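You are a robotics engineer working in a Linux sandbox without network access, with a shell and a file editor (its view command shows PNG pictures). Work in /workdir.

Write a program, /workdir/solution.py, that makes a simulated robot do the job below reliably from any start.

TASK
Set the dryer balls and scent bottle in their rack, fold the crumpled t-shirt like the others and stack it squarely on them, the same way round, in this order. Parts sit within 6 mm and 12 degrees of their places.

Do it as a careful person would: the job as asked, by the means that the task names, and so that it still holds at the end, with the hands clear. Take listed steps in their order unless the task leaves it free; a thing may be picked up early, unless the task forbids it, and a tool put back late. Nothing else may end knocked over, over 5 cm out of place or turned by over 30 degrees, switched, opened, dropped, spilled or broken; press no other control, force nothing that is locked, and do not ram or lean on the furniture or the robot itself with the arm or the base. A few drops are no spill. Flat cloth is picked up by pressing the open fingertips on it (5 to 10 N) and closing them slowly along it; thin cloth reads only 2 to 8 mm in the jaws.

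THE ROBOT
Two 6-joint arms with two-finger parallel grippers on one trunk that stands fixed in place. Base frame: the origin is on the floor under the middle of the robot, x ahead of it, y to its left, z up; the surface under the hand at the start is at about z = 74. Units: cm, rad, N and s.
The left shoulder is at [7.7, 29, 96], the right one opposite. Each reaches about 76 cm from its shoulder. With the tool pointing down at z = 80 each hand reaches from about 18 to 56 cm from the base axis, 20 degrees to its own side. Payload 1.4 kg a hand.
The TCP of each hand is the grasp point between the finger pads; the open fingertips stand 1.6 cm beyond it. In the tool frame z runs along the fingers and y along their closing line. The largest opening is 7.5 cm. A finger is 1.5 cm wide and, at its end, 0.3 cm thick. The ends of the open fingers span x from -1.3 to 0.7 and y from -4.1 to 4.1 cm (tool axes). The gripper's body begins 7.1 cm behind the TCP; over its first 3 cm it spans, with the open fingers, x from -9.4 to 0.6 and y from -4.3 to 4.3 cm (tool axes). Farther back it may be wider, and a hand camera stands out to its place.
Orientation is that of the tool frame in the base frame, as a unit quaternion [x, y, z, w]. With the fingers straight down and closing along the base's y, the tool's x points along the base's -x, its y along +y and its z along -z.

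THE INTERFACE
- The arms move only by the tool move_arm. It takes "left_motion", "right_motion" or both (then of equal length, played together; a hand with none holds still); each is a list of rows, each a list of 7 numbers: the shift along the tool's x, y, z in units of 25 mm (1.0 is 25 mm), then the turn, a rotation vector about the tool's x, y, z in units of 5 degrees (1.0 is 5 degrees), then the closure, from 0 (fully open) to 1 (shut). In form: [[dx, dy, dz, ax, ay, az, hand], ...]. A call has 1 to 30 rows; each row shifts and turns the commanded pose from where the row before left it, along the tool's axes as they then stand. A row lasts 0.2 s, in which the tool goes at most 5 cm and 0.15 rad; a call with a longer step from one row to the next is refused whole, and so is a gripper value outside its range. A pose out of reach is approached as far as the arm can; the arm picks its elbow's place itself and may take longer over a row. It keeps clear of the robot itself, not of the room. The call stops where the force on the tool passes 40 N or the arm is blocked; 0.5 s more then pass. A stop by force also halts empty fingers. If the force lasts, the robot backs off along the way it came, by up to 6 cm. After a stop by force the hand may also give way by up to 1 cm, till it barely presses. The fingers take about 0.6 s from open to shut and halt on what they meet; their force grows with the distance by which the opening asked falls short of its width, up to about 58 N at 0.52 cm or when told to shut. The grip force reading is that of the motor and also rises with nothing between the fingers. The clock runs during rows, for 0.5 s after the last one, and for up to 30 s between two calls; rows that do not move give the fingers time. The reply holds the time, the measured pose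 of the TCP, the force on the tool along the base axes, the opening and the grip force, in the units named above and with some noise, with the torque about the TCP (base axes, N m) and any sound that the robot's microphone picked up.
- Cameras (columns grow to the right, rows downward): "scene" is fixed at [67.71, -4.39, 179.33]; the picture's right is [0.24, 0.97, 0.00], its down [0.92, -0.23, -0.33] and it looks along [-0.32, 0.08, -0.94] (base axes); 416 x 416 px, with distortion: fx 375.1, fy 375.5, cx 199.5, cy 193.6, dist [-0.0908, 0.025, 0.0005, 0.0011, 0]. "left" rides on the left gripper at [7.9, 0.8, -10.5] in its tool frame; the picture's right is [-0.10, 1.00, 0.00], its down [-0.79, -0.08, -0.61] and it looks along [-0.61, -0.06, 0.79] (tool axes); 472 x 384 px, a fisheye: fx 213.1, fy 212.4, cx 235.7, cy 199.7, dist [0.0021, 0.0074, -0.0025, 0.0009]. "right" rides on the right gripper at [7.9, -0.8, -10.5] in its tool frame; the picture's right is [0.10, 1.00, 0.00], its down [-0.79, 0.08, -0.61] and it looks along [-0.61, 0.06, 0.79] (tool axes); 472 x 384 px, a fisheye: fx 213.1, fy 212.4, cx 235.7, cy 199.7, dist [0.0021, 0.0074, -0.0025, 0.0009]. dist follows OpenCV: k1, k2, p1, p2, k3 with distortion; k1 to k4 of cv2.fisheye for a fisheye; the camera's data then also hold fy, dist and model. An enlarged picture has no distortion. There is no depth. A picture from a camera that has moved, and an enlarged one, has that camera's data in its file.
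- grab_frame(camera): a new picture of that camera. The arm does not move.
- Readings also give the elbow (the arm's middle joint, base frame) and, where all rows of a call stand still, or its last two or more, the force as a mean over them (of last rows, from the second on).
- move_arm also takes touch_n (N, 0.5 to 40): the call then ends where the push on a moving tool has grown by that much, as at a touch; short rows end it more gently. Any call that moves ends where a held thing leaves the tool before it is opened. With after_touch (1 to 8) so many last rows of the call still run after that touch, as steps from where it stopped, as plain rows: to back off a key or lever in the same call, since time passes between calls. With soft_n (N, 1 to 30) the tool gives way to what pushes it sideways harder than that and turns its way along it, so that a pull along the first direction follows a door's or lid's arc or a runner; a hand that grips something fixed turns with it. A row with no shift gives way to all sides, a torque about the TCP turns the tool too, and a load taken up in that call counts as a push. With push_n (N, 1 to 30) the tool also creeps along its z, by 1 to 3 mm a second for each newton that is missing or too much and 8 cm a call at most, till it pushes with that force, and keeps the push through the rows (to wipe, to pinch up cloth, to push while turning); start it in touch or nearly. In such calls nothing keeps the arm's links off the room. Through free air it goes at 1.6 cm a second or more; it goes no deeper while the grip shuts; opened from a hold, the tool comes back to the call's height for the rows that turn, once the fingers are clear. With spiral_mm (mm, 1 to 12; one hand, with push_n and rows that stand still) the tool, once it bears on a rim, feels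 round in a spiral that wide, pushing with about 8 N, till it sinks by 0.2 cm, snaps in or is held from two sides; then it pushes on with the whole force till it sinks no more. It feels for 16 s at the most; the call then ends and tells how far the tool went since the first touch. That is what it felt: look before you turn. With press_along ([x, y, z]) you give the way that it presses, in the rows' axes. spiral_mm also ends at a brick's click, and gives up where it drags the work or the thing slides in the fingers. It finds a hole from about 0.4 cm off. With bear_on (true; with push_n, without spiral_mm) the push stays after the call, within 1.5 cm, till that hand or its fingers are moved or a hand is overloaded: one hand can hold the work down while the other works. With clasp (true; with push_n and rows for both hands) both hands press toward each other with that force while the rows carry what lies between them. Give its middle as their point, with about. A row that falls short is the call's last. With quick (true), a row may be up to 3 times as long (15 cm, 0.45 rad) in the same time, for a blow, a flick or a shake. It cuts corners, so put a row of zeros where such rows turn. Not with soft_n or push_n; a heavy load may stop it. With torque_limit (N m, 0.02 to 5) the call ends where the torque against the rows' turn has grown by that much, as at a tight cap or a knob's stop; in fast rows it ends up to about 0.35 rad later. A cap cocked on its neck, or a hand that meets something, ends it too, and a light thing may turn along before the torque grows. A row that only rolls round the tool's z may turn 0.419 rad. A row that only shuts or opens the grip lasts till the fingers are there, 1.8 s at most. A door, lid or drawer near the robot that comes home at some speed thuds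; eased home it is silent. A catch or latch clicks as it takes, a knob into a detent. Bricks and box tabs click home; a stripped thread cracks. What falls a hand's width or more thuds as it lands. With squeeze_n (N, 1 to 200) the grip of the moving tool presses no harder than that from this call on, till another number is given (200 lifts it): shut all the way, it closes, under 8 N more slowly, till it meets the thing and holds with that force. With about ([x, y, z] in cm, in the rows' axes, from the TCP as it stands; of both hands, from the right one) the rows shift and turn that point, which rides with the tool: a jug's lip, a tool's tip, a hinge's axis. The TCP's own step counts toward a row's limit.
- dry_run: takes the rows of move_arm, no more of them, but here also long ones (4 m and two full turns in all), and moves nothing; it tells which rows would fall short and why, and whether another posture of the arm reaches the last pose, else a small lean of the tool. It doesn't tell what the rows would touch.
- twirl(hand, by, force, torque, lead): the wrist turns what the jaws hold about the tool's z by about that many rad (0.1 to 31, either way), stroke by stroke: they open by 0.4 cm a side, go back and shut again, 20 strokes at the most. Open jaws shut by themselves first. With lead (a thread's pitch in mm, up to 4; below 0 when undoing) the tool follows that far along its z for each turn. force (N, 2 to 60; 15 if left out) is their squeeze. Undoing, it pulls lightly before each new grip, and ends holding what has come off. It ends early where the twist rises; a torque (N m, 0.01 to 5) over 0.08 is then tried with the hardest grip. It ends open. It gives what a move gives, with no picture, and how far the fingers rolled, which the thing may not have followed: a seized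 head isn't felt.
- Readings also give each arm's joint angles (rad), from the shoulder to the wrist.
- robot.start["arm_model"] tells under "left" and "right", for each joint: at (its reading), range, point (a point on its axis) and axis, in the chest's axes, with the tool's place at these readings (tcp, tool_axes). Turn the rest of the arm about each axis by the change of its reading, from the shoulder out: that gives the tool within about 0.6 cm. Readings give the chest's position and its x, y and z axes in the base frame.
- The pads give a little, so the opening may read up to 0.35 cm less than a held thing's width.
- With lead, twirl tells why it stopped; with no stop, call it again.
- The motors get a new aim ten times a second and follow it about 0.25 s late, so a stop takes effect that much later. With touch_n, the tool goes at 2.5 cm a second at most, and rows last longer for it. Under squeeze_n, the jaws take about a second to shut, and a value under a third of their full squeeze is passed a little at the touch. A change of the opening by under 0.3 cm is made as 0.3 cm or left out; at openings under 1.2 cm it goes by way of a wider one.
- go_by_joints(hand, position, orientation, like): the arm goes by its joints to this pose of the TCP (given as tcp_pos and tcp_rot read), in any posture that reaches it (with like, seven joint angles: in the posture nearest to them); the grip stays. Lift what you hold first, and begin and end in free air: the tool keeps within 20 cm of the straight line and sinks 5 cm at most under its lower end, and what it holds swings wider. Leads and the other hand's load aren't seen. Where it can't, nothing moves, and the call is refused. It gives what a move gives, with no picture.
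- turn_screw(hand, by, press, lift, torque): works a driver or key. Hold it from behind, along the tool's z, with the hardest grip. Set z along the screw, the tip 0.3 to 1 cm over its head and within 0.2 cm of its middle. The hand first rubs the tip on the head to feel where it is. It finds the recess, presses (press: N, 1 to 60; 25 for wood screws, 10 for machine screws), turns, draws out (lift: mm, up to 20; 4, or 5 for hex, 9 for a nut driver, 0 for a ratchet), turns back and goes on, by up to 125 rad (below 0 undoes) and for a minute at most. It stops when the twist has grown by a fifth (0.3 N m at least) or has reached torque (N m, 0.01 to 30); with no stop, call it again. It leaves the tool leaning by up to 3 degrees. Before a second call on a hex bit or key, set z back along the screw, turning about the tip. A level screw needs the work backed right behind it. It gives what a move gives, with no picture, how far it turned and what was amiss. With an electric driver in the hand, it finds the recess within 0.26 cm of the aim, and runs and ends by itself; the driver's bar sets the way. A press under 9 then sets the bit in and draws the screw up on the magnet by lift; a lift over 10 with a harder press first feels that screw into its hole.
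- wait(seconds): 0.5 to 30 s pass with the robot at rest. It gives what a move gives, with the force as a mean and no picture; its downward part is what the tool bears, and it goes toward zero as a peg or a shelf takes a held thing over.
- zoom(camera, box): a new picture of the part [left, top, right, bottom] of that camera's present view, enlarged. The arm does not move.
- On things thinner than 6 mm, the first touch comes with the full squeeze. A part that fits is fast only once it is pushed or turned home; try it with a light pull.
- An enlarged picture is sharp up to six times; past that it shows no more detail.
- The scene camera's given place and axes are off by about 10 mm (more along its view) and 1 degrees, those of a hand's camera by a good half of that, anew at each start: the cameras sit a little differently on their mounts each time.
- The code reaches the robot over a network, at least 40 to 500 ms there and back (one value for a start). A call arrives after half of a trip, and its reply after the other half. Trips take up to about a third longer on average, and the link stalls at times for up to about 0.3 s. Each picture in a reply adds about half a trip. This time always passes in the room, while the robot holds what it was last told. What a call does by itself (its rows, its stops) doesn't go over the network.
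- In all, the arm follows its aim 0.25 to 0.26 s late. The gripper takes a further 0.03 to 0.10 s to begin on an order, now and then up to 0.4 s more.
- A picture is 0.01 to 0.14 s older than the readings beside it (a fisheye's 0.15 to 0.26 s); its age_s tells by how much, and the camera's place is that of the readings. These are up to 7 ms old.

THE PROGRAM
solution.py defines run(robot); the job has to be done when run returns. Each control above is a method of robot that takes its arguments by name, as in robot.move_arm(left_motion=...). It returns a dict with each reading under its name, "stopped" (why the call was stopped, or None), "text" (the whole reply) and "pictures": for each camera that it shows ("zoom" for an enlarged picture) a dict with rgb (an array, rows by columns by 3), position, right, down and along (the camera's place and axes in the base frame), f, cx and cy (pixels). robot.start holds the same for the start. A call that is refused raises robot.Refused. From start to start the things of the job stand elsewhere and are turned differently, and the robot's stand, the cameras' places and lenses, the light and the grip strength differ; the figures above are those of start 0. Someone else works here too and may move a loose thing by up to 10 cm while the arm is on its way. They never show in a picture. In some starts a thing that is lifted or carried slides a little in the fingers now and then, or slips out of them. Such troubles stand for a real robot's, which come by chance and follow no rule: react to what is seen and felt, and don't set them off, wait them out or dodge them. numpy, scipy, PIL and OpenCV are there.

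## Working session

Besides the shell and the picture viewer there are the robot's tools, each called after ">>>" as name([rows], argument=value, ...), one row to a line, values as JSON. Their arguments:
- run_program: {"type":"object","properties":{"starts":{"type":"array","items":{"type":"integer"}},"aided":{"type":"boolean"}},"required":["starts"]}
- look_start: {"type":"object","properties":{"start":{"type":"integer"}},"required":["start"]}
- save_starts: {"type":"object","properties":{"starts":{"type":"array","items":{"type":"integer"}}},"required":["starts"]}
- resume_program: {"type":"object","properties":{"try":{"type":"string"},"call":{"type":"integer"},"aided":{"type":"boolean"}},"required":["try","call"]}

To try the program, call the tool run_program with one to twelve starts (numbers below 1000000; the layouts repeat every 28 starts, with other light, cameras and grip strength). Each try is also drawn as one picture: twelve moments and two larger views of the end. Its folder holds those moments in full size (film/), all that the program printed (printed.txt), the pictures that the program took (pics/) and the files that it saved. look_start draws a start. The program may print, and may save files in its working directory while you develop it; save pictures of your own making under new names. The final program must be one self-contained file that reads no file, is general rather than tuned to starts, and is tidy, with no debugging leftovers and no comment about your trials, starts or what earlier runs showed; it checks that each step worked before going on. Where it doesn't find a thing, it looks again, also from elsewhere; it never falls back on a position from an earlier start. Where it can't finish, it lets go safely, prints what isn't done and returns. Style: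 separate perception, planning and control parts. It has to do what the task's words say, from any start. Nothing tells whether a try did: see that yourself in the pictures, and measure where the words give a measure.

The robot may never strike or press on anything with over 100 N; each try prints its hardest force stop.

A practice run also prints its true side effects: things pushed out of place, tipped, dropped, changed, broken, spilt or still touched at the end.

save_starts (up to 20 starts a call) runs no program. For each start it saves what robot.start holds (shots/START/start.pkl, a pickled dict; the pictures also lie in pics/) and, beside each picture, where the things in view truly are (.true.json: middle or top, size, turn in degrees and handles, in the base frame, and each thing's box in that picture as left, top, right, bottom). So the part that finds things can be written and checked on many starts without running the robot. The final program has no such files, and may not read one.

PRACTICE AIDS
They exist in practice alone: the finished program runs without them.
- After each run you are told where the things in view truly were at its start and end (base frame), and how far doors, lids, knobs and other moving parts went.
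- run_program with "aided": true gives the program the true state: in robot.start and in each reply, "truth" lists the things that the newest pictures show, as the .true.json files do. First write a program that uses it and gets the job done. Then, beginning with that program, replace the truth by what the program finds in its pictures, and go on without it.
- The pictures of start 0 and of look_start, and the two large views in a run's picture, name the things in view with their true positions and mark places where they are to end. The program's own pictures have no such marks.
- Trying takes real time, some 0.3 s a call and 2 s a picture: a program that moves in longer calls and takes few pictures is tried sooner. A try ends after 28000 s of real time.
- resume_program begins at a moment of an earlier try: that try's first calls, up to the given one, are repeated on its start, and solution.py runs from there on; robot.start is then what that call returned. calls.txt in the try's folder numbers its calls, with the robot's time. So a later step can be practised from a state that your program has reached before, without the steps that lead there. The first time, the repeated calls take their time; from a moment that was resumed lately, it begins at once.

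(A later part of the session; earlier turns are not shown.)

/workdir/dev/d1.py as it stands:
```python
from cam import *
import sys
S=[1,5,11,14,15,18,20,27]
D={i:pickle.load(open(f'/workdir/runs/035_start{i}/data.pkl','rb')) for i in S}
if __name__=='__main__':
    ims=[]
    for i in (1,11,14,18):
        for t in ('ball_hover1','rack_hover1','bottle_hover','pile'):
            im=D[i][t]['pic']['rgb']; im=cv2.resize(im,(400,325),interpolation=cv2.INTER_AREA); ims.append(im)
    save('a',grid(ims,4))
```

```bash
cd /workdir; cat dev/x_base.py dev/x_lay2.py dev/x_strip.py dev/x_half3.py dev/x_arc.py dev/x_balls.py
```

```text
import numpy as np, cv2, time, pickle
from scipy.spatial.transform import Rotation
np.set_printoptions(precision=2,suppress=True,linewidth=200)
_log=open('log.txt','a')
T0=time.time()
def log(*a): print(*a,file=_log,flush=True)
SIGN = {'left': 1.0, 'right': -1.0}
LOW = np.array([-2.583, -1.536, 0.5, -1.536, 0.035, -2.059])
HIGH = np.array([3.019, 2.059, 3.054, 1.536, 3.107, 2.059])
def ik(side, p, R):
    s = SIGN[side]
    w = np.asarray(p, float) - R @ (4.4, 0, 16.63) - (6.0, 30.0 * s, 96.0)
    yaw = np.arctan2(w[1], w[0])
    out = np.array([np.cos(yaw), np.sin(yaw), 0.0]); nrm = np.array([-out[1], out[0], 0.0])
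    z = R[:, 2]
    pitch = np.arctan2(z @ out, z[2]) % (2 * np.pi)
    r = np.hypot(w[0], w[1]) - 2.0 - 7.4 * np.sin(pitch); h = w[2] - 7.4 * np.cos(pitch)
    c = (r * r + h * h - 26.4 ** 2 - 25.225 ** 2) / (2 * 26.4 * 25.225)
    if abs(c) >= 1: return None
    bend = np.arccos(c)
    q2 = np.arctan2(r, h) - np.arctan2(25.225 * np.sin(bend), 26.4 + 25.225 * c)
    q3 = bend + 0.2402
    y0 = nrm - (nrm @ z) * z
    roll = np.arctan2(y0 @ R[:, 0], y0 @ R[:, 1])
    return np.array([-s * yaw, q2, q3, pitch - q2 - q3, np.pi / 2 + s * np.arcsin(z @ nrm), -s * roll])
def ok(h,p,R):
    q=ik(h,p,R); return q is not None and (q>LOW+.06).all() and (q<HIGH-.06).all()
def bearing(h,p): return np.degrees(np.arctan2(p[1]-30*SIGN[h],p[0]-6))
def auto(h,p,yaw=None,up=0,least=0):
    b=bearing(h,p); yaw=b if yaw is None else yaw
    for lean in range(least,91,2):
        R=pose(yaw,lean,b)
        if ok(h,p,R) and ok(h,np.add(p,(0,0,up)),R): return R
    raise ValueError(('unreachable',h,p,yaw))
def project(p, P):
    P=np.asarray(P,float); d=P-np.asarray(p['position'])
    x=d@np.asarray(p['right']); y=d@np.asarray(p['down']); z=d@np.asarray(p['along'])
    m=p.get('model'); k=p.get('dist')
    if m=='fisheye':
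        r=np.hypot(x,y); t=np.arctan2(r,z); t2=t*t
        td=t*(1+t2*(k[0]+t2*(k[1]+t2*(k[2]+t2*k[3])))); s=td/np.maximum(r,1e-9)
        a,b=x*s,y*s
    else:
        a,b=x/z,y/z
        if k is not None:
            r2=a*a+b*b; g=1+r2*(k[0]+r2*(k[1]+r2*k[4]))
            a,b=a*g+2*k[2]*a*b+k[3]*(r2+2*a*a), b*g+k[2]*(r2+2*b*b)+2*k[3]*a*b
    return np.stack([p['f']*a+p['cx'], p.get('fy',p['f'])*b+p['cy']],-1)
def pose(yaw=0., lean=0., toward=0.):
    yaw,lean,toward=np.radians([yaw,lean,toward])
    R = Rotation.from_rotvec([0, 0, yaw]).as_matrix() @ np.diag([-1., 1, -1])
    return Rotation.from_rotvec(lean * np.array([np.sin(toward), -np.cos(toward), 0])).as_matrix() @ R
class Rig:
    def __init__(s,robot):
        s.robot=robot; s.r=robot.start if 'left_tcp_pos' in robot.start else robot.wait(seconds=.5); s.cmd={}; s.grip={}
        for h in ('left','right'):
            s.cmd[h]=s.read(h); s.grip[h]=0. if s.r[h+'_opening']>7.2 else (1. if s.r[h+'_grasp_force']>3 else 1-s.r[h+'_opening']/7.5)
        s.scene=robot.start['pictures'].get('scene') or robot.grab_frame(camera='scene')['pictures']['scene']
    def read(s,h): return np.array(s.r[h+'_tcp_pos']),Rotation.from_quat(s.r[h+'_tcp_rot']).as_matrix()
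    def move(s,left=None,right=None,step=3.,tag='',turn=.14,**o):
        # each: list of (p,R,grip[,n rows])
        W={h:w for h,w in (('left',left),('right',right)) if w}
        cur={h:(*s.cmd[h],s.grip[h]) for h in W}; rows={h:[] for h in W}
        for k in range(max(len(w) for w in W.values())):
            tg={}; n=1
            for h,w in W.items():
                t=w[k] if k<len(w) else (None,None,None)
                tg[h]=[c if v is None else v for c,v in zip(cur[h],t[:3])]; tg[h][0]=np.array(tg[h][0],float)
                n=max(n,int(np.ceil(np.linalg.norm(tg[h][0]-cur[h][0])/step)),int(np.ceil(Rotation.from_matrix(cur[h][1].T@tg[h][1]).magnitude()/turn)),t[3] if len(t)>3 else 1)
            for h in W:
                p,R,g=cur[h]; rv=Rotation.from_matrix(R.T@tg[h][1]).as_rotvec()/n; d=(tg[h][0]-p)/n
                for i in range(n):
                    rows[h].append([float(v) for v in (*(R.T@d/2.5),*(rv/np.radians(5)),round(min(1,max(0,g+(tg[h][2]-g)*(i+1)/n)),4))]); R=R@Rotation.from_rotvec(rv).as_matrix()
                cur[h]=tuple(tg[h])
        N=len(next(iter(rows.values())))
        for a in range(0,N,30):
            s.r=s.robot.move_arm(**{h+'_motion':rows[h][a:a+30] for h in W},**o)
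            notes={k:v for k,v in s.r.items() if isinstance(v,str) and k!='text' and 'allow' not in k}
            if s.r['stopped'] or any('reach' in k for k in notes): break
        for h in W:
            s.cmd[h]=cur[h][:2]; s.grip[h]=cur[h][2]
            p,R=s.read(h)
            log(tag,'t',s.r['time_s'],h,'at',p,'err',p-s.cmd[h][0],np.degrees(Rotation.from_matrix(R@s.cmd[h][1].T).as_rotvec()),'F',s.r[h+'_ft_force'],'open',s.r[h+'_opening'],s.r[h+'_grasp_force'],str(list(notes.values())[-1:])[:90] if notes else '')
            if notes or 'push_n' in o: s.cmd[h]=(p,R)
        return s.r
    def zoom(s,P,half):
        u,v=project(s.scene,P); h=half*s.scene['f']/np.linalg.norm(np.array(P)-s.scene['position'])
        h=min(h,207); u=np.clip(u,h,415-h); v=np.clip(v,h,415-h)
        r=s.robot.zoom(camera='scene',box=[int(u-h),int(v-h),int(u+h),int(v+h)]); s.r['truth']=r.get('truth',[]); return r['pictures']['zoom']
    def things(s,name): return [t for t in s.r['truth'] if name in t['name']]
    def shirt(s,tag='',P=(48,-12,75),half=38):
        s.zoom(P,half)
        for t in s.things('shirt'):
            if 'lies_open' in t or 'folded' not in t['name']: log('SHIRT',tag,'wall %.0f'%(time.time()-T0),{k:v for k,v in t.items() if k not in('name','box')})
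    def goto(s,h,p,R=None,grip=None,**o):
        R=auto(h,p) if R is None else R
        return s.move(**{h:[(p,R,grip)]},**o)
    def settle(s,h,p,n=1):
        for i in range(n):
            e=np.array(p)-s.read(h)[0]
            s.move(**{h:[(s.cmd[h][0]+e,None,None,1)]},tag='settle')
    def park(s,*hs):
        s.move(**{h:[(lambda p:(p,fit(h,p,s.cmd[h][1]),None))(s.cmd[h][0]*(1,1,0)+(0,0,max(88,s.cmd[h][0][2]))),((22,SIGN[h]*45,95),pose(SIGN[h]*30),None)] for h in hs},step=4.5)
    def pinch(s,P,opening=4.,press=1.3,rows=3,**o):
        # P: {hand:(xy,R)}
        g0=1-opening/7.5
        tip=lambda xy,R,z:np.array([*xy,z])-R@(-.3-np.clip(R[2,0]*5,-1,1),0,1.6)
        s.move(**{h:[(tip(xy,R,83),R,g0),(tip(xy,R,78),R,g0)] for h,(xy,R) in P.items()},step=4.5)
        s.move(**{h:[(tip(xy,R,74-press),R,g0)] for h,(xy,R) in P.items()},step=1.2,tag='down')
        s.move(**{h:[(None,None,1,1)] for h in P},tag='shut',squeeze_n=40)
    def both(s,*P,step=4,**k):
        W=[[((x,y+sg*w/2,z),auto(h,(x,y+sg*w/2,z),**k),1) for h,sg in SIGN.items()] for x,y,w,z in P]
        s.move(left=[w[0] for w in W],right=[w[1] for w in W],step=step)
    def top(s,h,xy,yaw=None,up=6): return xy,auto(h,(*xy,75),yaw,up=up)
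    def duo(s,*P,step=4,w=23,**k):
        # (x,y,z,theta): centre and direction of the right->left hand line
        W=[]
        for x,y,z,th in P:
            d=np.array([np.cos(np.radians(th)),np.sin(np.radians(th)),0])*w/2
            W.append([(np.array([x,y,z])+sg*d,auto(h,np.array([x,y,z])+sg*d,**k),1) for h,sg in SIGN.items()])
        s.move(left=[w[0] for w in W],right=[w[1] for w in W],step=step)
def lpose(yaw,lx,ly): return pose(yaw,np.hypot(lx,ly),np.degrees(np.arctan2(ly,lx)))
def fit(h,p,R,up=0,off=(0,0,0)):
    b=np.radians(bearing(h,p))
    for a in range(0,112,2):
        S=Rotation.from_rotvec(np.radians(a)*np.array([np.sin(b),-np.cos(b),0])).as_matrix()@R
        q=np.array(p)-S@off
        if ok(h,q,S) and ok(h,np.add(q,(0,0,up)),S): return S
    raise ValueError(('unreachable',h,p))
def tip(h,p,R,grip=None,up=0):
    S=fit(h,p,R,up,(-.3,0,1.6)); return (np.array(p,float)-S@(-.3,0,1.6),S,grip)
def observer(h,eye,at):
    # hand pose that puts its camera at eye looking at 'at'
    s=SIGN[h]; eye=np.array(eye,float); d=np.array(at)-eye; d/=np.linalg.norm(d)
    ca=np.array([-.61,-.06*s,.79]); ca/=np.linalg.norm(ca); best=None
    R0=Rotation.align_vectors([d],[ca])[0].as_matrix()
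    for a in range(0,360,10):
        R=Rotation.from_rotvec(d*np.radians(a)).as_matrix()@R0; p=eye-R@(7.9,.8*s,-10.5)
        if ok(h,p,R) and p[2]>80:
            q=ik(h,p,R); c=abs(q[5])+abs(q[4]-1.57)
            if best is None or c<best[0]: best=(c,p,R)
    return best[1],best[2]
def teal_points(g,P,half,off=(.7,-2.)):
    p=g.zoom(P,half); p=dict(p); p['position']=np.array(p['position'])+(*off,0)
    X,Y=np.meshgrid(np.arange(P[0]-half,P[0]+half,.2),np.arange(P[1]-half,P[1]+half,.2),indexing='ij')
    uv=project(p,np.stack([X,Y,np.full_like(X,74.4)],-1)).astype(np.float32)
    im=cv2.remap(p['rgb'],uv[...,0],uv[...,1],cv2.INTER_LINEAR).astype(float)
    m=cv2.morphologyEx((im[...,1]>1.25*im[...,0]+5).astype(np.uint8),cv2.MORPH_OPEN,np.ones((3,3)))
    n,L,S,C=cv2.connectedComponentsWithStats(m); m=L==1+np.argmax(S[1:,4])
    return np.stack([X[m],Y[m]],-1)
def run(robot):
    g=Rig(robot)
    A={'left':(59.9,14.1),'right':(42,.7)}; Y={'left':0,'right':69}
    g.pinch({h:(A[h],fit(h,(*A[h],76),pose(Y[h]),7)) for h in A},opening=3.5,press=.8)
    w=np.linalg.norm(np.subtract(A['left'],A['right']))+.3
    def duo(*P,step=4):
        W={h:[] for h in A}
        for x,y,z,th,lean in P:
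            for h,s in SIGN.items():
                p=np.array([x+s*w/2*np.cos(np.radians(th)),y+s*w/2*np.sin(np.radians(th)),z])
                W[h].append(tip(h,p,lpose(Y[h]+(th-37)*.85,lean,0),1))
        g.move(**W,step=step)
    duo((51,6,85,45,0),(52,3,95,65,0),(53,0,105,80,0),(55,-3,113,90,0),(58,-3,117,90,0),(65,-3,117,90,0),(71,-3,116,90,0))
    robot.grab_frame(camera='left'); g.shirt('hang',(66,-3,100),25)
    duo((71,-3,112,90,0),(62,-3,100,90,0),(52,-3,90,90,20),(40,-3,80,90,25),(31.5,-3,75.5,90,25),step=3)
    robot.grab_frame(camera='left'); robot.grab_frame(camera='right')
    g.move(left=[(None,None,.6,1)],right=[(None,None,.6,1)])
    g.move(**{h:[(g.cmd[h][0]+(-3,0,5),None,None)] for h in A})
    g.park('left','right')
    g.shirt('free',(50,-2,75),28)
def run(robot):
    g=Rig(robot)
    A={'left':(59.9,14.1),'right':(42,.7)}; Y={'left':0,'right':69}
    g.pinch({h:(A[h],fit(h,(*A[h],76),pose(Y[h]),7)) for h in A},opening=3.5,press=.8)
    w=np.linalg.norm(np.subtract(A['left'],A['right']))+.3
    def duo(*P,step=4):
        W={h:[] for h in A}
        for x,y,z,th,lean in P:
            for h,s in SIGN.items():
                p=np.array([x+s*w/2*np.cos(np.radians(th)),y+s*w/2*np.sin(np.radians(th)),z])
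                W[h].append(tip(h,p,lpose(Y[h]+(th-37)*.85,lean,0),1))
        g.move(**W,step=step)
    duo((51,6,85,45,0),(52,3,95,65,0),(53,0,105,80,0),(55,-3,113,90,0),(58,-3,117,90,0),(65,-3,117,90,0),(71,-3,116,90,0))
    duo((71,-3,112,90,0),(63,-3,100,90,0),(54,-3,90,90,20),(43,-3,80,90,25),(34.5,-3,75.5,90,25),step=3)
    g.move(left=[(None,None,.6,1)],right=[(None,None,.6,1)])
    g.move(**{h:[(g.cmd[h][0]+(-3,0,5),None,None)] for h in A})
    g.park('left','right')
    Q=teal_points(g,(52,-2,75),27); band=Q[abs(Q[:,0]-66)<1]; yl,yr=band[:,1].max(),band[:,1].min(); yc=(yl+yr)/2; log('body',yl,yr)
    arc(g,{'left':(66,yl-1),'right':(66,yr+1)},{'left':(66,yc+4.6),'right':(66,yc-4.6)},{'left':-10,'right':10})
    g.park('left','right'); Q=teal_points(g,(52,-2,75),27); band=Q[abs(Q[:,0]-52)<1]; yc=(band[:,1].max()+band[:,1].min())/2
    for h,s in SIGN.items():
        T=Q[s*Q[:,1]>(s*Q[:,1]).max()-1].mean(0); a=T-(0,s*.6); b=(a[0],2*(yc+s*9.3)-a[1]+s*.8); log('sleeve',a,b)
        arc(g,{h:a},{h:b},{h:0},lift=7,zend=1.5); g.park(h)
    g.shirt('strip',(52,-2,75),27)
def run(robot):
    g=Rig(robot)
    A={'left':(32.3,4.2),'right':(33.6,-10.4)}; ap=24
    def P(h,yaw,l=ap):   # mirrored yaw; lean about the closing line, fingers inward
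        s=SIGN[h]; y=s*yaw; t=y if s*np.sin(np.radians(y))<0 else y+180
        return pose(y,l,t)
    Y0,Y1,Y2=70,75,88
    g.pinch({h:(A[h],P(h,Y0)) for h in A},opening=3.5,press=1.0)
    robot.grab_frame(camera='left')
    if min(g.r[h+'_opening'] for h in A)<.08: return
    for h in A: A[h]=(A[h][0],A[h][1]-SIGN[h]*.9)
    def duo(*Q,step=3):
        g.move(**{h:[tip(h,(x,A[h][1]+dy,z),P(h,y),1) for x,z,y,dy in Q] for h in A},step=step)
    duo((32.5,79,Y0,0),(31,86,Y1,0),(30,93,Y1,0))
    robot.grab_frame(camera='left')
    g.shirt('up',(48,-2,75),22)
    t=[t for t in g.things('shirt') if 'lies_open' in t][0]; H=np.mean(t['own_corners'][:2],0); 
    xe=H[0]+1; xf=xe-20.5; dy=0
    duo((xf,93,Y1,dy*.3),*[(xf+20*np.sin(a),75.5+18*np.cos(a),Y1+10*np.sin(a),dy) for a in np.radians([30,55,75])],(xe,76,Y2,dy))
    robot.grab_frame(camera='left'); robot.grab_frame(camera='right')
    g.move(**{h:[(None,None,.7,1)] for h in A})
    g.move(**{h:[(g.cmd[h][0]+(2,SIGN[h]*2,5),fit(h,g.cmd[h][0]+(2,SIGN[h]*2,5),g.cmd[h][1]),None)] for h in A})
    g.park('left','right'); g.shirt('half',(49,-2,75),16)
def arc(g,A,B,Y,lift=4.5,zend=1.2,opening=3.5,press=.8,lean=None,rel=.65):
    lean=lean or {h:(0,0) for h in A}
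    g.pinch({h:(A[h],fit(h,(*A[h],74-press),pose(Y[h]),10,(-.3,0,1.6))) for h in A},opening=opening,press=press)
    W={}
    for h in A:
        a,b=np.array(A[h]),np.array(B[h]); L=np.linalg.norm(b-a); W[h]=[]
        for t in (.2,.4,.6,.8,1):
            p=np.array([*(a+(b-a)*(1-np.cos(np.pi*t))/2),74.6+min(lift,L*.42)*np.sin(np.pi*t)+t*zend])
            W[h].append(tip(h,p,lpose(Y[h],lean[h][0]*t,lean[h][1]*t),1))
    g.move(**W,step=2.,tag='fold')
    g.move(**{h:[(None,None,rel,1)] for h in A})
    g.move(**{h:[(g.cmd[h][0]-g.cmd[h][1][:,2]*3+(0,0,4),None,None)] for h in A})
def aided_balls(g):
    robot=g.robot
    g.park('left','right'); T=robot.grab_frame(camera='scene')['truth']
    rack=[t for t in T if 'rack' in t['name']][0]; a=np.radians(rack['yaw'])
    ex,ey=np.array([np.cos(a),np.sin(a)]),np.array([-np.sin(a),np.cos(a)])
    c=np.array(rack['centre'][:2])
    holes=[c+ex*u+ey*v for v in (-8.8,-2.1,4.6) for u in (-3.4,3.4)]
    balls=[np.array(t['centre']) for t in T if 'dryer' in t['name']]
    bottle=[np.array(t['centre']) for t in T if 'bottle' in t['name']][0]
    def carry(h,p,q,name,yaw=None,rel=.2,zg=77.3,dz=0):
        p=np.array([*p[:2],zg]); R=auto(h,p,up=10); q=np.array([*q[:2],zg+dz])
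        g.move(**{h:[(p+(0,0,10),R,0),(p+(0,0,4),R,0)]},step=4.5); g.settle(h,p+(0,0,4))
        g.move(**{h:[(g.cmd[h][0]-(0,0,4),R,0)]})
        g.move(**{h:[(None,None,1)]},squeeze_n=15)
        R2=auto(h,q,yaw,up=10)
        g.move(**{h:[(p+(0,0,10),R,1),(q+(0,0,10),R2,1),(q+(0,0,3),R2,1)]},step=4.)
        r=robot.grab_frame(camera=h); P=g.read(h)[0]
        t=min((t for t in r['truth'] if name in t['name']),key=lambda t:np.linalg.norm(t['centre']-P)); log('held',t,t['centre']-P)
        d=np.array([*(q[:2]-t['centre'][:2]),0])
        g.move(**{h:[(g.cmd[h][0]+d,None,1),(g.cmd[h][0]+d-(0,0,4),None,1)]},step=1)
        g.move(**{h:[(None,None,rel,3),(g.cmd[h][0]+(0,0,10),None,rel)]})
    dist=lambda p:np.hypot(p[0]-6,p[1]-30)
    balls.sort(key=dist); holes.sort(key=lambda p:-dist(p)); spot=balls[0].copy()
    for b,hole in zip(balls,holes):
        if dist(b)>59 and b[1]<0:
            g.park('left'); carry('right',b,(42,3),'dryer'); g.park('right'); b=np.array([42,3,76.6])
        be=bearing('left',hole); yaw=be+((rack['yaw']+45-be+45)%90-45)
        carry('left',b,hole,'dryer',yaw,dz=.8)
    b=bottle
    if dist(b)>50:
        g.park('left'); carry('right',b,(36,5),'bottle',zg=78,rel=.3); g.park('right'); b=np.array([36,5,76.6])
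    carry('left',b,c+ey*10.2,'bottle',rack['yaw']+90+180*round((bearing('left',c)-rack['yaw']-90)/180),zg=78,dz=.3,rel=.5)
    g.park('left'); robot.grab_frame(camera='scene')
```

```bash
cd /workdir; cat dev/t1.py dev/lay.py dev/mock.py dev/show.py dev/last.sh dev/v.py; ls runs | head -80; cat shots/0/pics/000_scene.true.json | head -c 3000
```

```text
from lib import *
from lay import X0
import sys
for i in range(32):
    s=cam.load(i); T=cam.truth(i); p=s['pictures']['scene']; t0=time.time()
    v=View(p,wood_tone(View(p)))
    for h in SIDE: v.screens+=list(zip(*arm_balls(h,Pose(np.array(s[h+'_tcp_pos']),Rotation.from_quat(s[h+'_tcp_rot']).as_matrix()))))
    tb=find_table(v); B=find_balls(v,tb,np.array([46,-5]),np.array([36,60]))
    TB=np.array([t['centre'][:2] for t in T if 'dryer' in t['name']]); E=np.array([b-TB[length(TB-b).argmin()] for b in B]); off=np.median(E,0)
    f,m=find_rack(v,(48,5),(26,48),range(0,360,3),step=.3); r=[t for t in T if 'rack' in t['name']][0]
    pl,bm=bottle_map(v,(46,-10),(36,55),74.,.25); bm*=on_table(tb,pl.xy,-1.5); P=pl.peaks(bm,.05,3)[:3]; bo=[t['centre'][:2] for t in T if 'bottle' in t['name']]
    print(i,np.array(tb),X0[i%28],'balls',len(B),'off',off,'res %.1f'%np.abs(E-off).max(),'rack',f.origin-r['centre'][:2]-off,'%.1f %.2f'%(wrap(f.heading-r['yaw']),m),'bottle',[('%.1f'%length(q-off-bo[0]),'%.2f'%pl.read(bm,q)) for q in P],'%.1fs'%(time.time()-t0))
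from cam import *
X0=[25,28,25,31,18,25,25,20,20,13,26,20,30,25,29,29,31,19,15,20,15,29,15,19,15,20,26,15]
PILE=[(54,-53,0),(52,-48,8),(43,-55,-22),(59,-51,-15),(49,-41,20),(46,-73,-25),(50,-63,8),(39,-48,16),(48,-47,0),(36.5,-42,-4),(50,-50,18),(52,-45,2),(48,-53,8),(47,-59,15),(60,-43,-3),(55,-55,-5),(55,-54,12),(47,-38,-31),(38,-62,25),(43.5,-48,25),(42,-51,-20),(58,-38,0),(42,-37,-15),(51,-43,2),(43,-42,20),(46,-49,0),(50,-40,-5),(44,-53,8)]
def rect(c,s,a):
    a=np.radians(a); R=np.array([[np.cos(a),-np.sin(a)],[np.sin(a),np.cos(a)]])
    return np.array(c[:2])+np.array([[-1,-1],[1,-1],[1,1],[-1,1]])*np.array(s[:2])/2@R.T
RACK=[[t for t in truth(i) if 'rack' in t['name']][0] for i in range(28)]
if __name__=='__main__':
    ims=[]; s=1.9
    px=lambda P:np.round(np.stack([(58-np.asarray(P)[...,1])*s,(95-np.asarray(P)[...,0])*s],-1)).astype(np.int32)
    for i in range(28):
        im=np.full((int(95*s),int(146*s),3),255,np.uint8)
        cv2.rectangle(im,tuple(px((X0[i]+60,58))),tuple(px((X0[i],-88))),(230,210,170),-1)
        r=RACK[i]; cv2.fillPoly(im,[px(rect(r['centre'],r['size'],r['yaw']))],(100,50,20))
        cv2.fillPoly(im,[px(rect(PILE[i],(22.9,18.9),PILE[i][2]))],(20,130,130))
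        for t in truth(i):
            if 'lies_open' in t: cv2.circle(im,tuple(px(t['centre'][:2])),int(10*s),(20,160,160),1)
        for sg,c in((1,(255,0,0)),(-1,(0,0,255))): cv2.circle(im,tuple(px((6,30*sg))),int(66*s),c,1); cv2.circle(im,tuple(px((6,30*sg))),3,c,-1)
        cv2.line(im,tuple(px((0,0))),tuple(px((95,0))),(150,150,150))
        cv2.putText(im,str(i),(4,14),0,.5,(0,0,0)); im[:,-1]=0; im[-1]=0; ims.append(im)
    save('a',grid(ims,6))
import sys,os,numpy as np
os.chdir('/tmp'); sys.path.insert(0,'/workdir'); sys.path.insert(0,'/workdir/dev')
import cam, solution as S
from scipy.spatial.transform import Rotation
class Fake:
    def __init__(s):
        s.start=cam.load(14); s.p={h:((22,S.SIGN[h]*45,95),S.pose(S.SIGN[h]*30)) for h in S.SIGN}; s.start.update(s.r()); s.n=0
    def r(s):
        d=dict(stopped=None,time_s=0,truth=[dict(name='shirt',lies_open=1,own_corners=[[57,4,74],[57,-5,74]])],pictures={'zoom':None,'scene':None,'left':None,'right':None})
        for h,(p,R) in s.p.items(): d.update({h+'_tcp_pos':list(p),h+'_tcp_rot':Rotation.from_matrix(R).as_quat(),h+'_opening':3,h+'_grasp_force':0,h+'_ft_force':[0,0,0]})
        if not hasattr(s,'n'): d.pop('pictures')
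        return d
    def move_arm(s,**k):
        s.n+=1
        for h in S.SIGN:
            for i,row in enumerate(k.get(h+'_motion',[])):
                p,R=s.p[h]; p=p+R@np.array(row[:3])*2.5; R=R@Rotation.from_rotvec(np.radians(5)*np.array(row[3:6])).as_matrix(); s.p[h]=(p,R)
                q=S.ik(h,p,R)
                if q is None or (q<S.LOW).any() or (q>S.HIGH).any(): print('BAD call',s.n,h,'row',i,p,q)
        return s.r()
    def __getattr__(s,n):
        if n=='n': raise AttributeError
        return lambda **k:s.r()
S.run(Fake()); print('mock ok')
import sys,glob,os
from cam import *
run=sorted(glob.glob('/workdir/runs/*'))[-1] if len(sys.argv)<2 or sys.argv[1]=='-' else glob.glob('/workdir/runs/'+sys.argv[1]+'*')[0]
fs=sorted(glob.glob(run+'/pics/*.png'),key=lambda f:int(os.path.basename(f).split('_')[0]))
if len(sys.argv)>2:
    a,b=map(int,sys.argv[2].split(':')); fs=[f for f in fs if a<=int(os.path.basename(f).split('_')[0])<=b]
ims=[]
for f in fs:
    p=loadpic(f); n=os.path.basename(f)[:-4]
    if '000' in n[:3]: continue
    if p['position'][2]>150:
        uv=np.array([[208,208]]); d=np.array(p['along'])+np.array(p['right'])*(208-p['cx'])/p['f']+np.array(p['down'])*(208-p['cy'])/p['f']
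        t=(74.3-p['position'][2])/d[2]; c=np.array(p['position'])+t*d; h=208*t/p['f']*.95
        im=top(p,74.3,(c[0]-h,c[0]+h),(c[1]-h,c[1]+h),200/h)[:400,:400].copy(); s=200/h
        st=10 if h>20 else 5
        for x in range(-100,100,st):
            v=int((c[0]+h-x)*s); u=int((c[1]+h-x)*s)
            cv2.line(im,(0,v),(5,v),(255,255,255)); cv2.putText(im,str(x),(6,v+4),0,.33,(255,255,255))
            cv2.line(im,(u,394),(u,400),(255,255,255)); cv2.putText(im,str(x),(u-9,391),0,.33,(255,255,255))
    else: im=cv2.resize(p['rgb'],None,fx=400/472,fy=400/472,interpolation=cv2.INTER_AREA)
    im=(255*(im/255.)**.8).astype(np.uint8)
    cv2.putText(im,n,(30,16),0,.5,(255,255,0),1); ims.append(im)
save('a',grid(ims,min(len(ims),4))); print(run,len(ims))
#!/bin/bash
cd /workdir; date; R=$(ls -d runs/* | tail -1); cut -c1-${W:-330} $R/log.txt | sed 's/\] \[[^]]*\] F /] F /; s/.corners.: .*.top_z/top_z/' ; tail -1 $R/calls.txt; cd dev; python3 show.py - $1
import sys,glob
from cam import *
# usage: v.py run pic x0 x1 y0 y1 [z] [dx dy]
f=glob.glob('/workdir/runs/%s*/pics/%s_*.png'%(sys.argv[1],sys.argv[2]))[0]
a=list(map(float,sys.argv[3:])); p=loadpic(f)
if len(a)>5: p['position']=list(np.array(p['position'])+(a[5],a[6],0))
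s=900/max(a[1]-a[0],a[3]-a[2]); im=top(p,a[4] if len(a)>4 else 74.5,a[0:2],a[2:4],s); im=(255*(im/255.)**.8).astype(np.uint8)
for x in range(-100,100,2):
    v=int((a[1]-x)*s); u=int((a[3]-x)*s); H=im.shape[0]
    cv2.line(im,(0,v),(8,v),(255,255,255)); cv2.putText(im,str(x),(9,v+4),0,.4,(255,255,255))
    cv2.line(im,(u,H-8),(u,H),(255,255,255)); cv2.putText(im,str(x),(u-9,H-11),0,.4,(255,255,255))
save('b',im)
003_start11
004_start0
005_start14
006_start14
007_start14
008_start14
009_start14
010_start14
011_start14
012_start14
013_start14
014_start14
015_start14
016_start14
017_start14
018_start14
019_start14
020_start14
021_start0
021_start11
021_start14
021_start8
022_start14
023_start14
024_start14
025_start14
026_start14
027_start14
028_start14
029_start14
030_start14
031_start14
032_start14
033_start14
034_start14
035_start1
035_start11
035_start14
035_start15
035_start18
035_start20
035_start27
035_start5
{"time_s": 0.0, "things": [{"name": "wooden ball rack", "centre": [43.7, 32.5, 74.9], "size": [13.2, 24.4, 1.8], "yaw": 52.0, "tilt": 0, "foot_top_z": [74.0, 75.8], "box": [266, 164, 333, 251]}, {"name": "wool dryer ball", "centre": [33.1, 14.4, 76.6], "size": [5.2, 5.0, 5.2], "yaw": 109.0, "tilt": 0, "foot_top_z": [74.0, 79.2], "box": [225, 175, 242, 193]}, {"name": "wool dryer ball", "centre": [34.1, -15.7, 76.6], "size": [5.2, 5.0, 5.2], "yaw": -49.0, "tilt": 0, "foot_top_z": [74.0, 79.2], "box": [127, 200, 145, 217]}, {"name": "wool dryer ball", "centre": [44.7, 9.2, 76.6], "size": [5.2, 5.0, 5.2], "yaw": 97.0, "tilt": 0, "foot_top_z": [74.0, 79.2], "box": [218, 215, 236, 234]}, {"name": "wool dryer ball", "centre": [67.0, 13.1, 76.6], "size": [5.2, 5.0, 5.2], "yaw": 160.0, "tilt": 0, "foot_top_z": [74.0, 79.2], "box": [250, 288, 270, 308]}, {"name": "wool dryer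 ball", "centre": [34.4, 4.3, 76.6], "size": [5.2, 5.0, 5.2], "yaw": -27.0, "tilt": 0, "foot_top_z": [74.0, 79.2], "box": [193, 186, 211, 205]}, {"name": "wool dryer ball", "centre": [32.4, -31.6, 76.6], "size": [5.2, 5.0, 5.2], "yaw": 64.0, "tilt": 0, "foot_top_z": [74.0, 79.2], "box": [72, 205, 91, 223]}, {"name": "scent bottle", "centre": [36.9, -5.1, 77.2], "size": [2.4, 2.4, 6.4], "yaw": -6.0, "tilt": 0, "foot_top_z": [74.0, 80.4], "box": [169, 203, 178, 216]}, {"name": "teal t-shirt", "centre": [52.2, -14.0, 76.2], "corners": [[52.5, -23.6, 75.7], [62.8, -10.9, 75.0], [46.6, -2.4, 74.5], [41.1, -15.8, 75.5]], "top_z": 80.5, "own_corners": [[47.1, -16.4, 74.3], [52.6, -13.4, 74.2], [55.4, -20.2, 74.1], [47.8, -2.5, 74.1]], "lies_open": 0.22, "neck": [56.7, -10.5, 74.2], "box": [117, 232, 192, 304]}]}
```

View /workdir/start0/pics/000_scene.png

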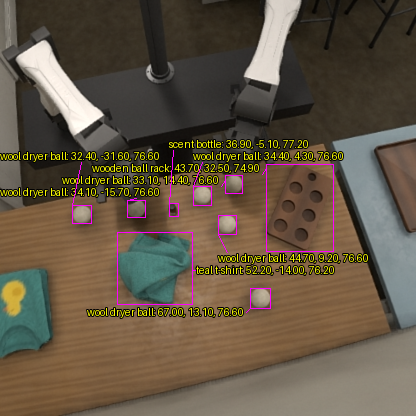

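```bash
cd /workdir/dev; python3 d1.py; python3 lay.py; cp ../view/a.png ../view/lay.png; python3 d1.py
```

```text
(no output)
```

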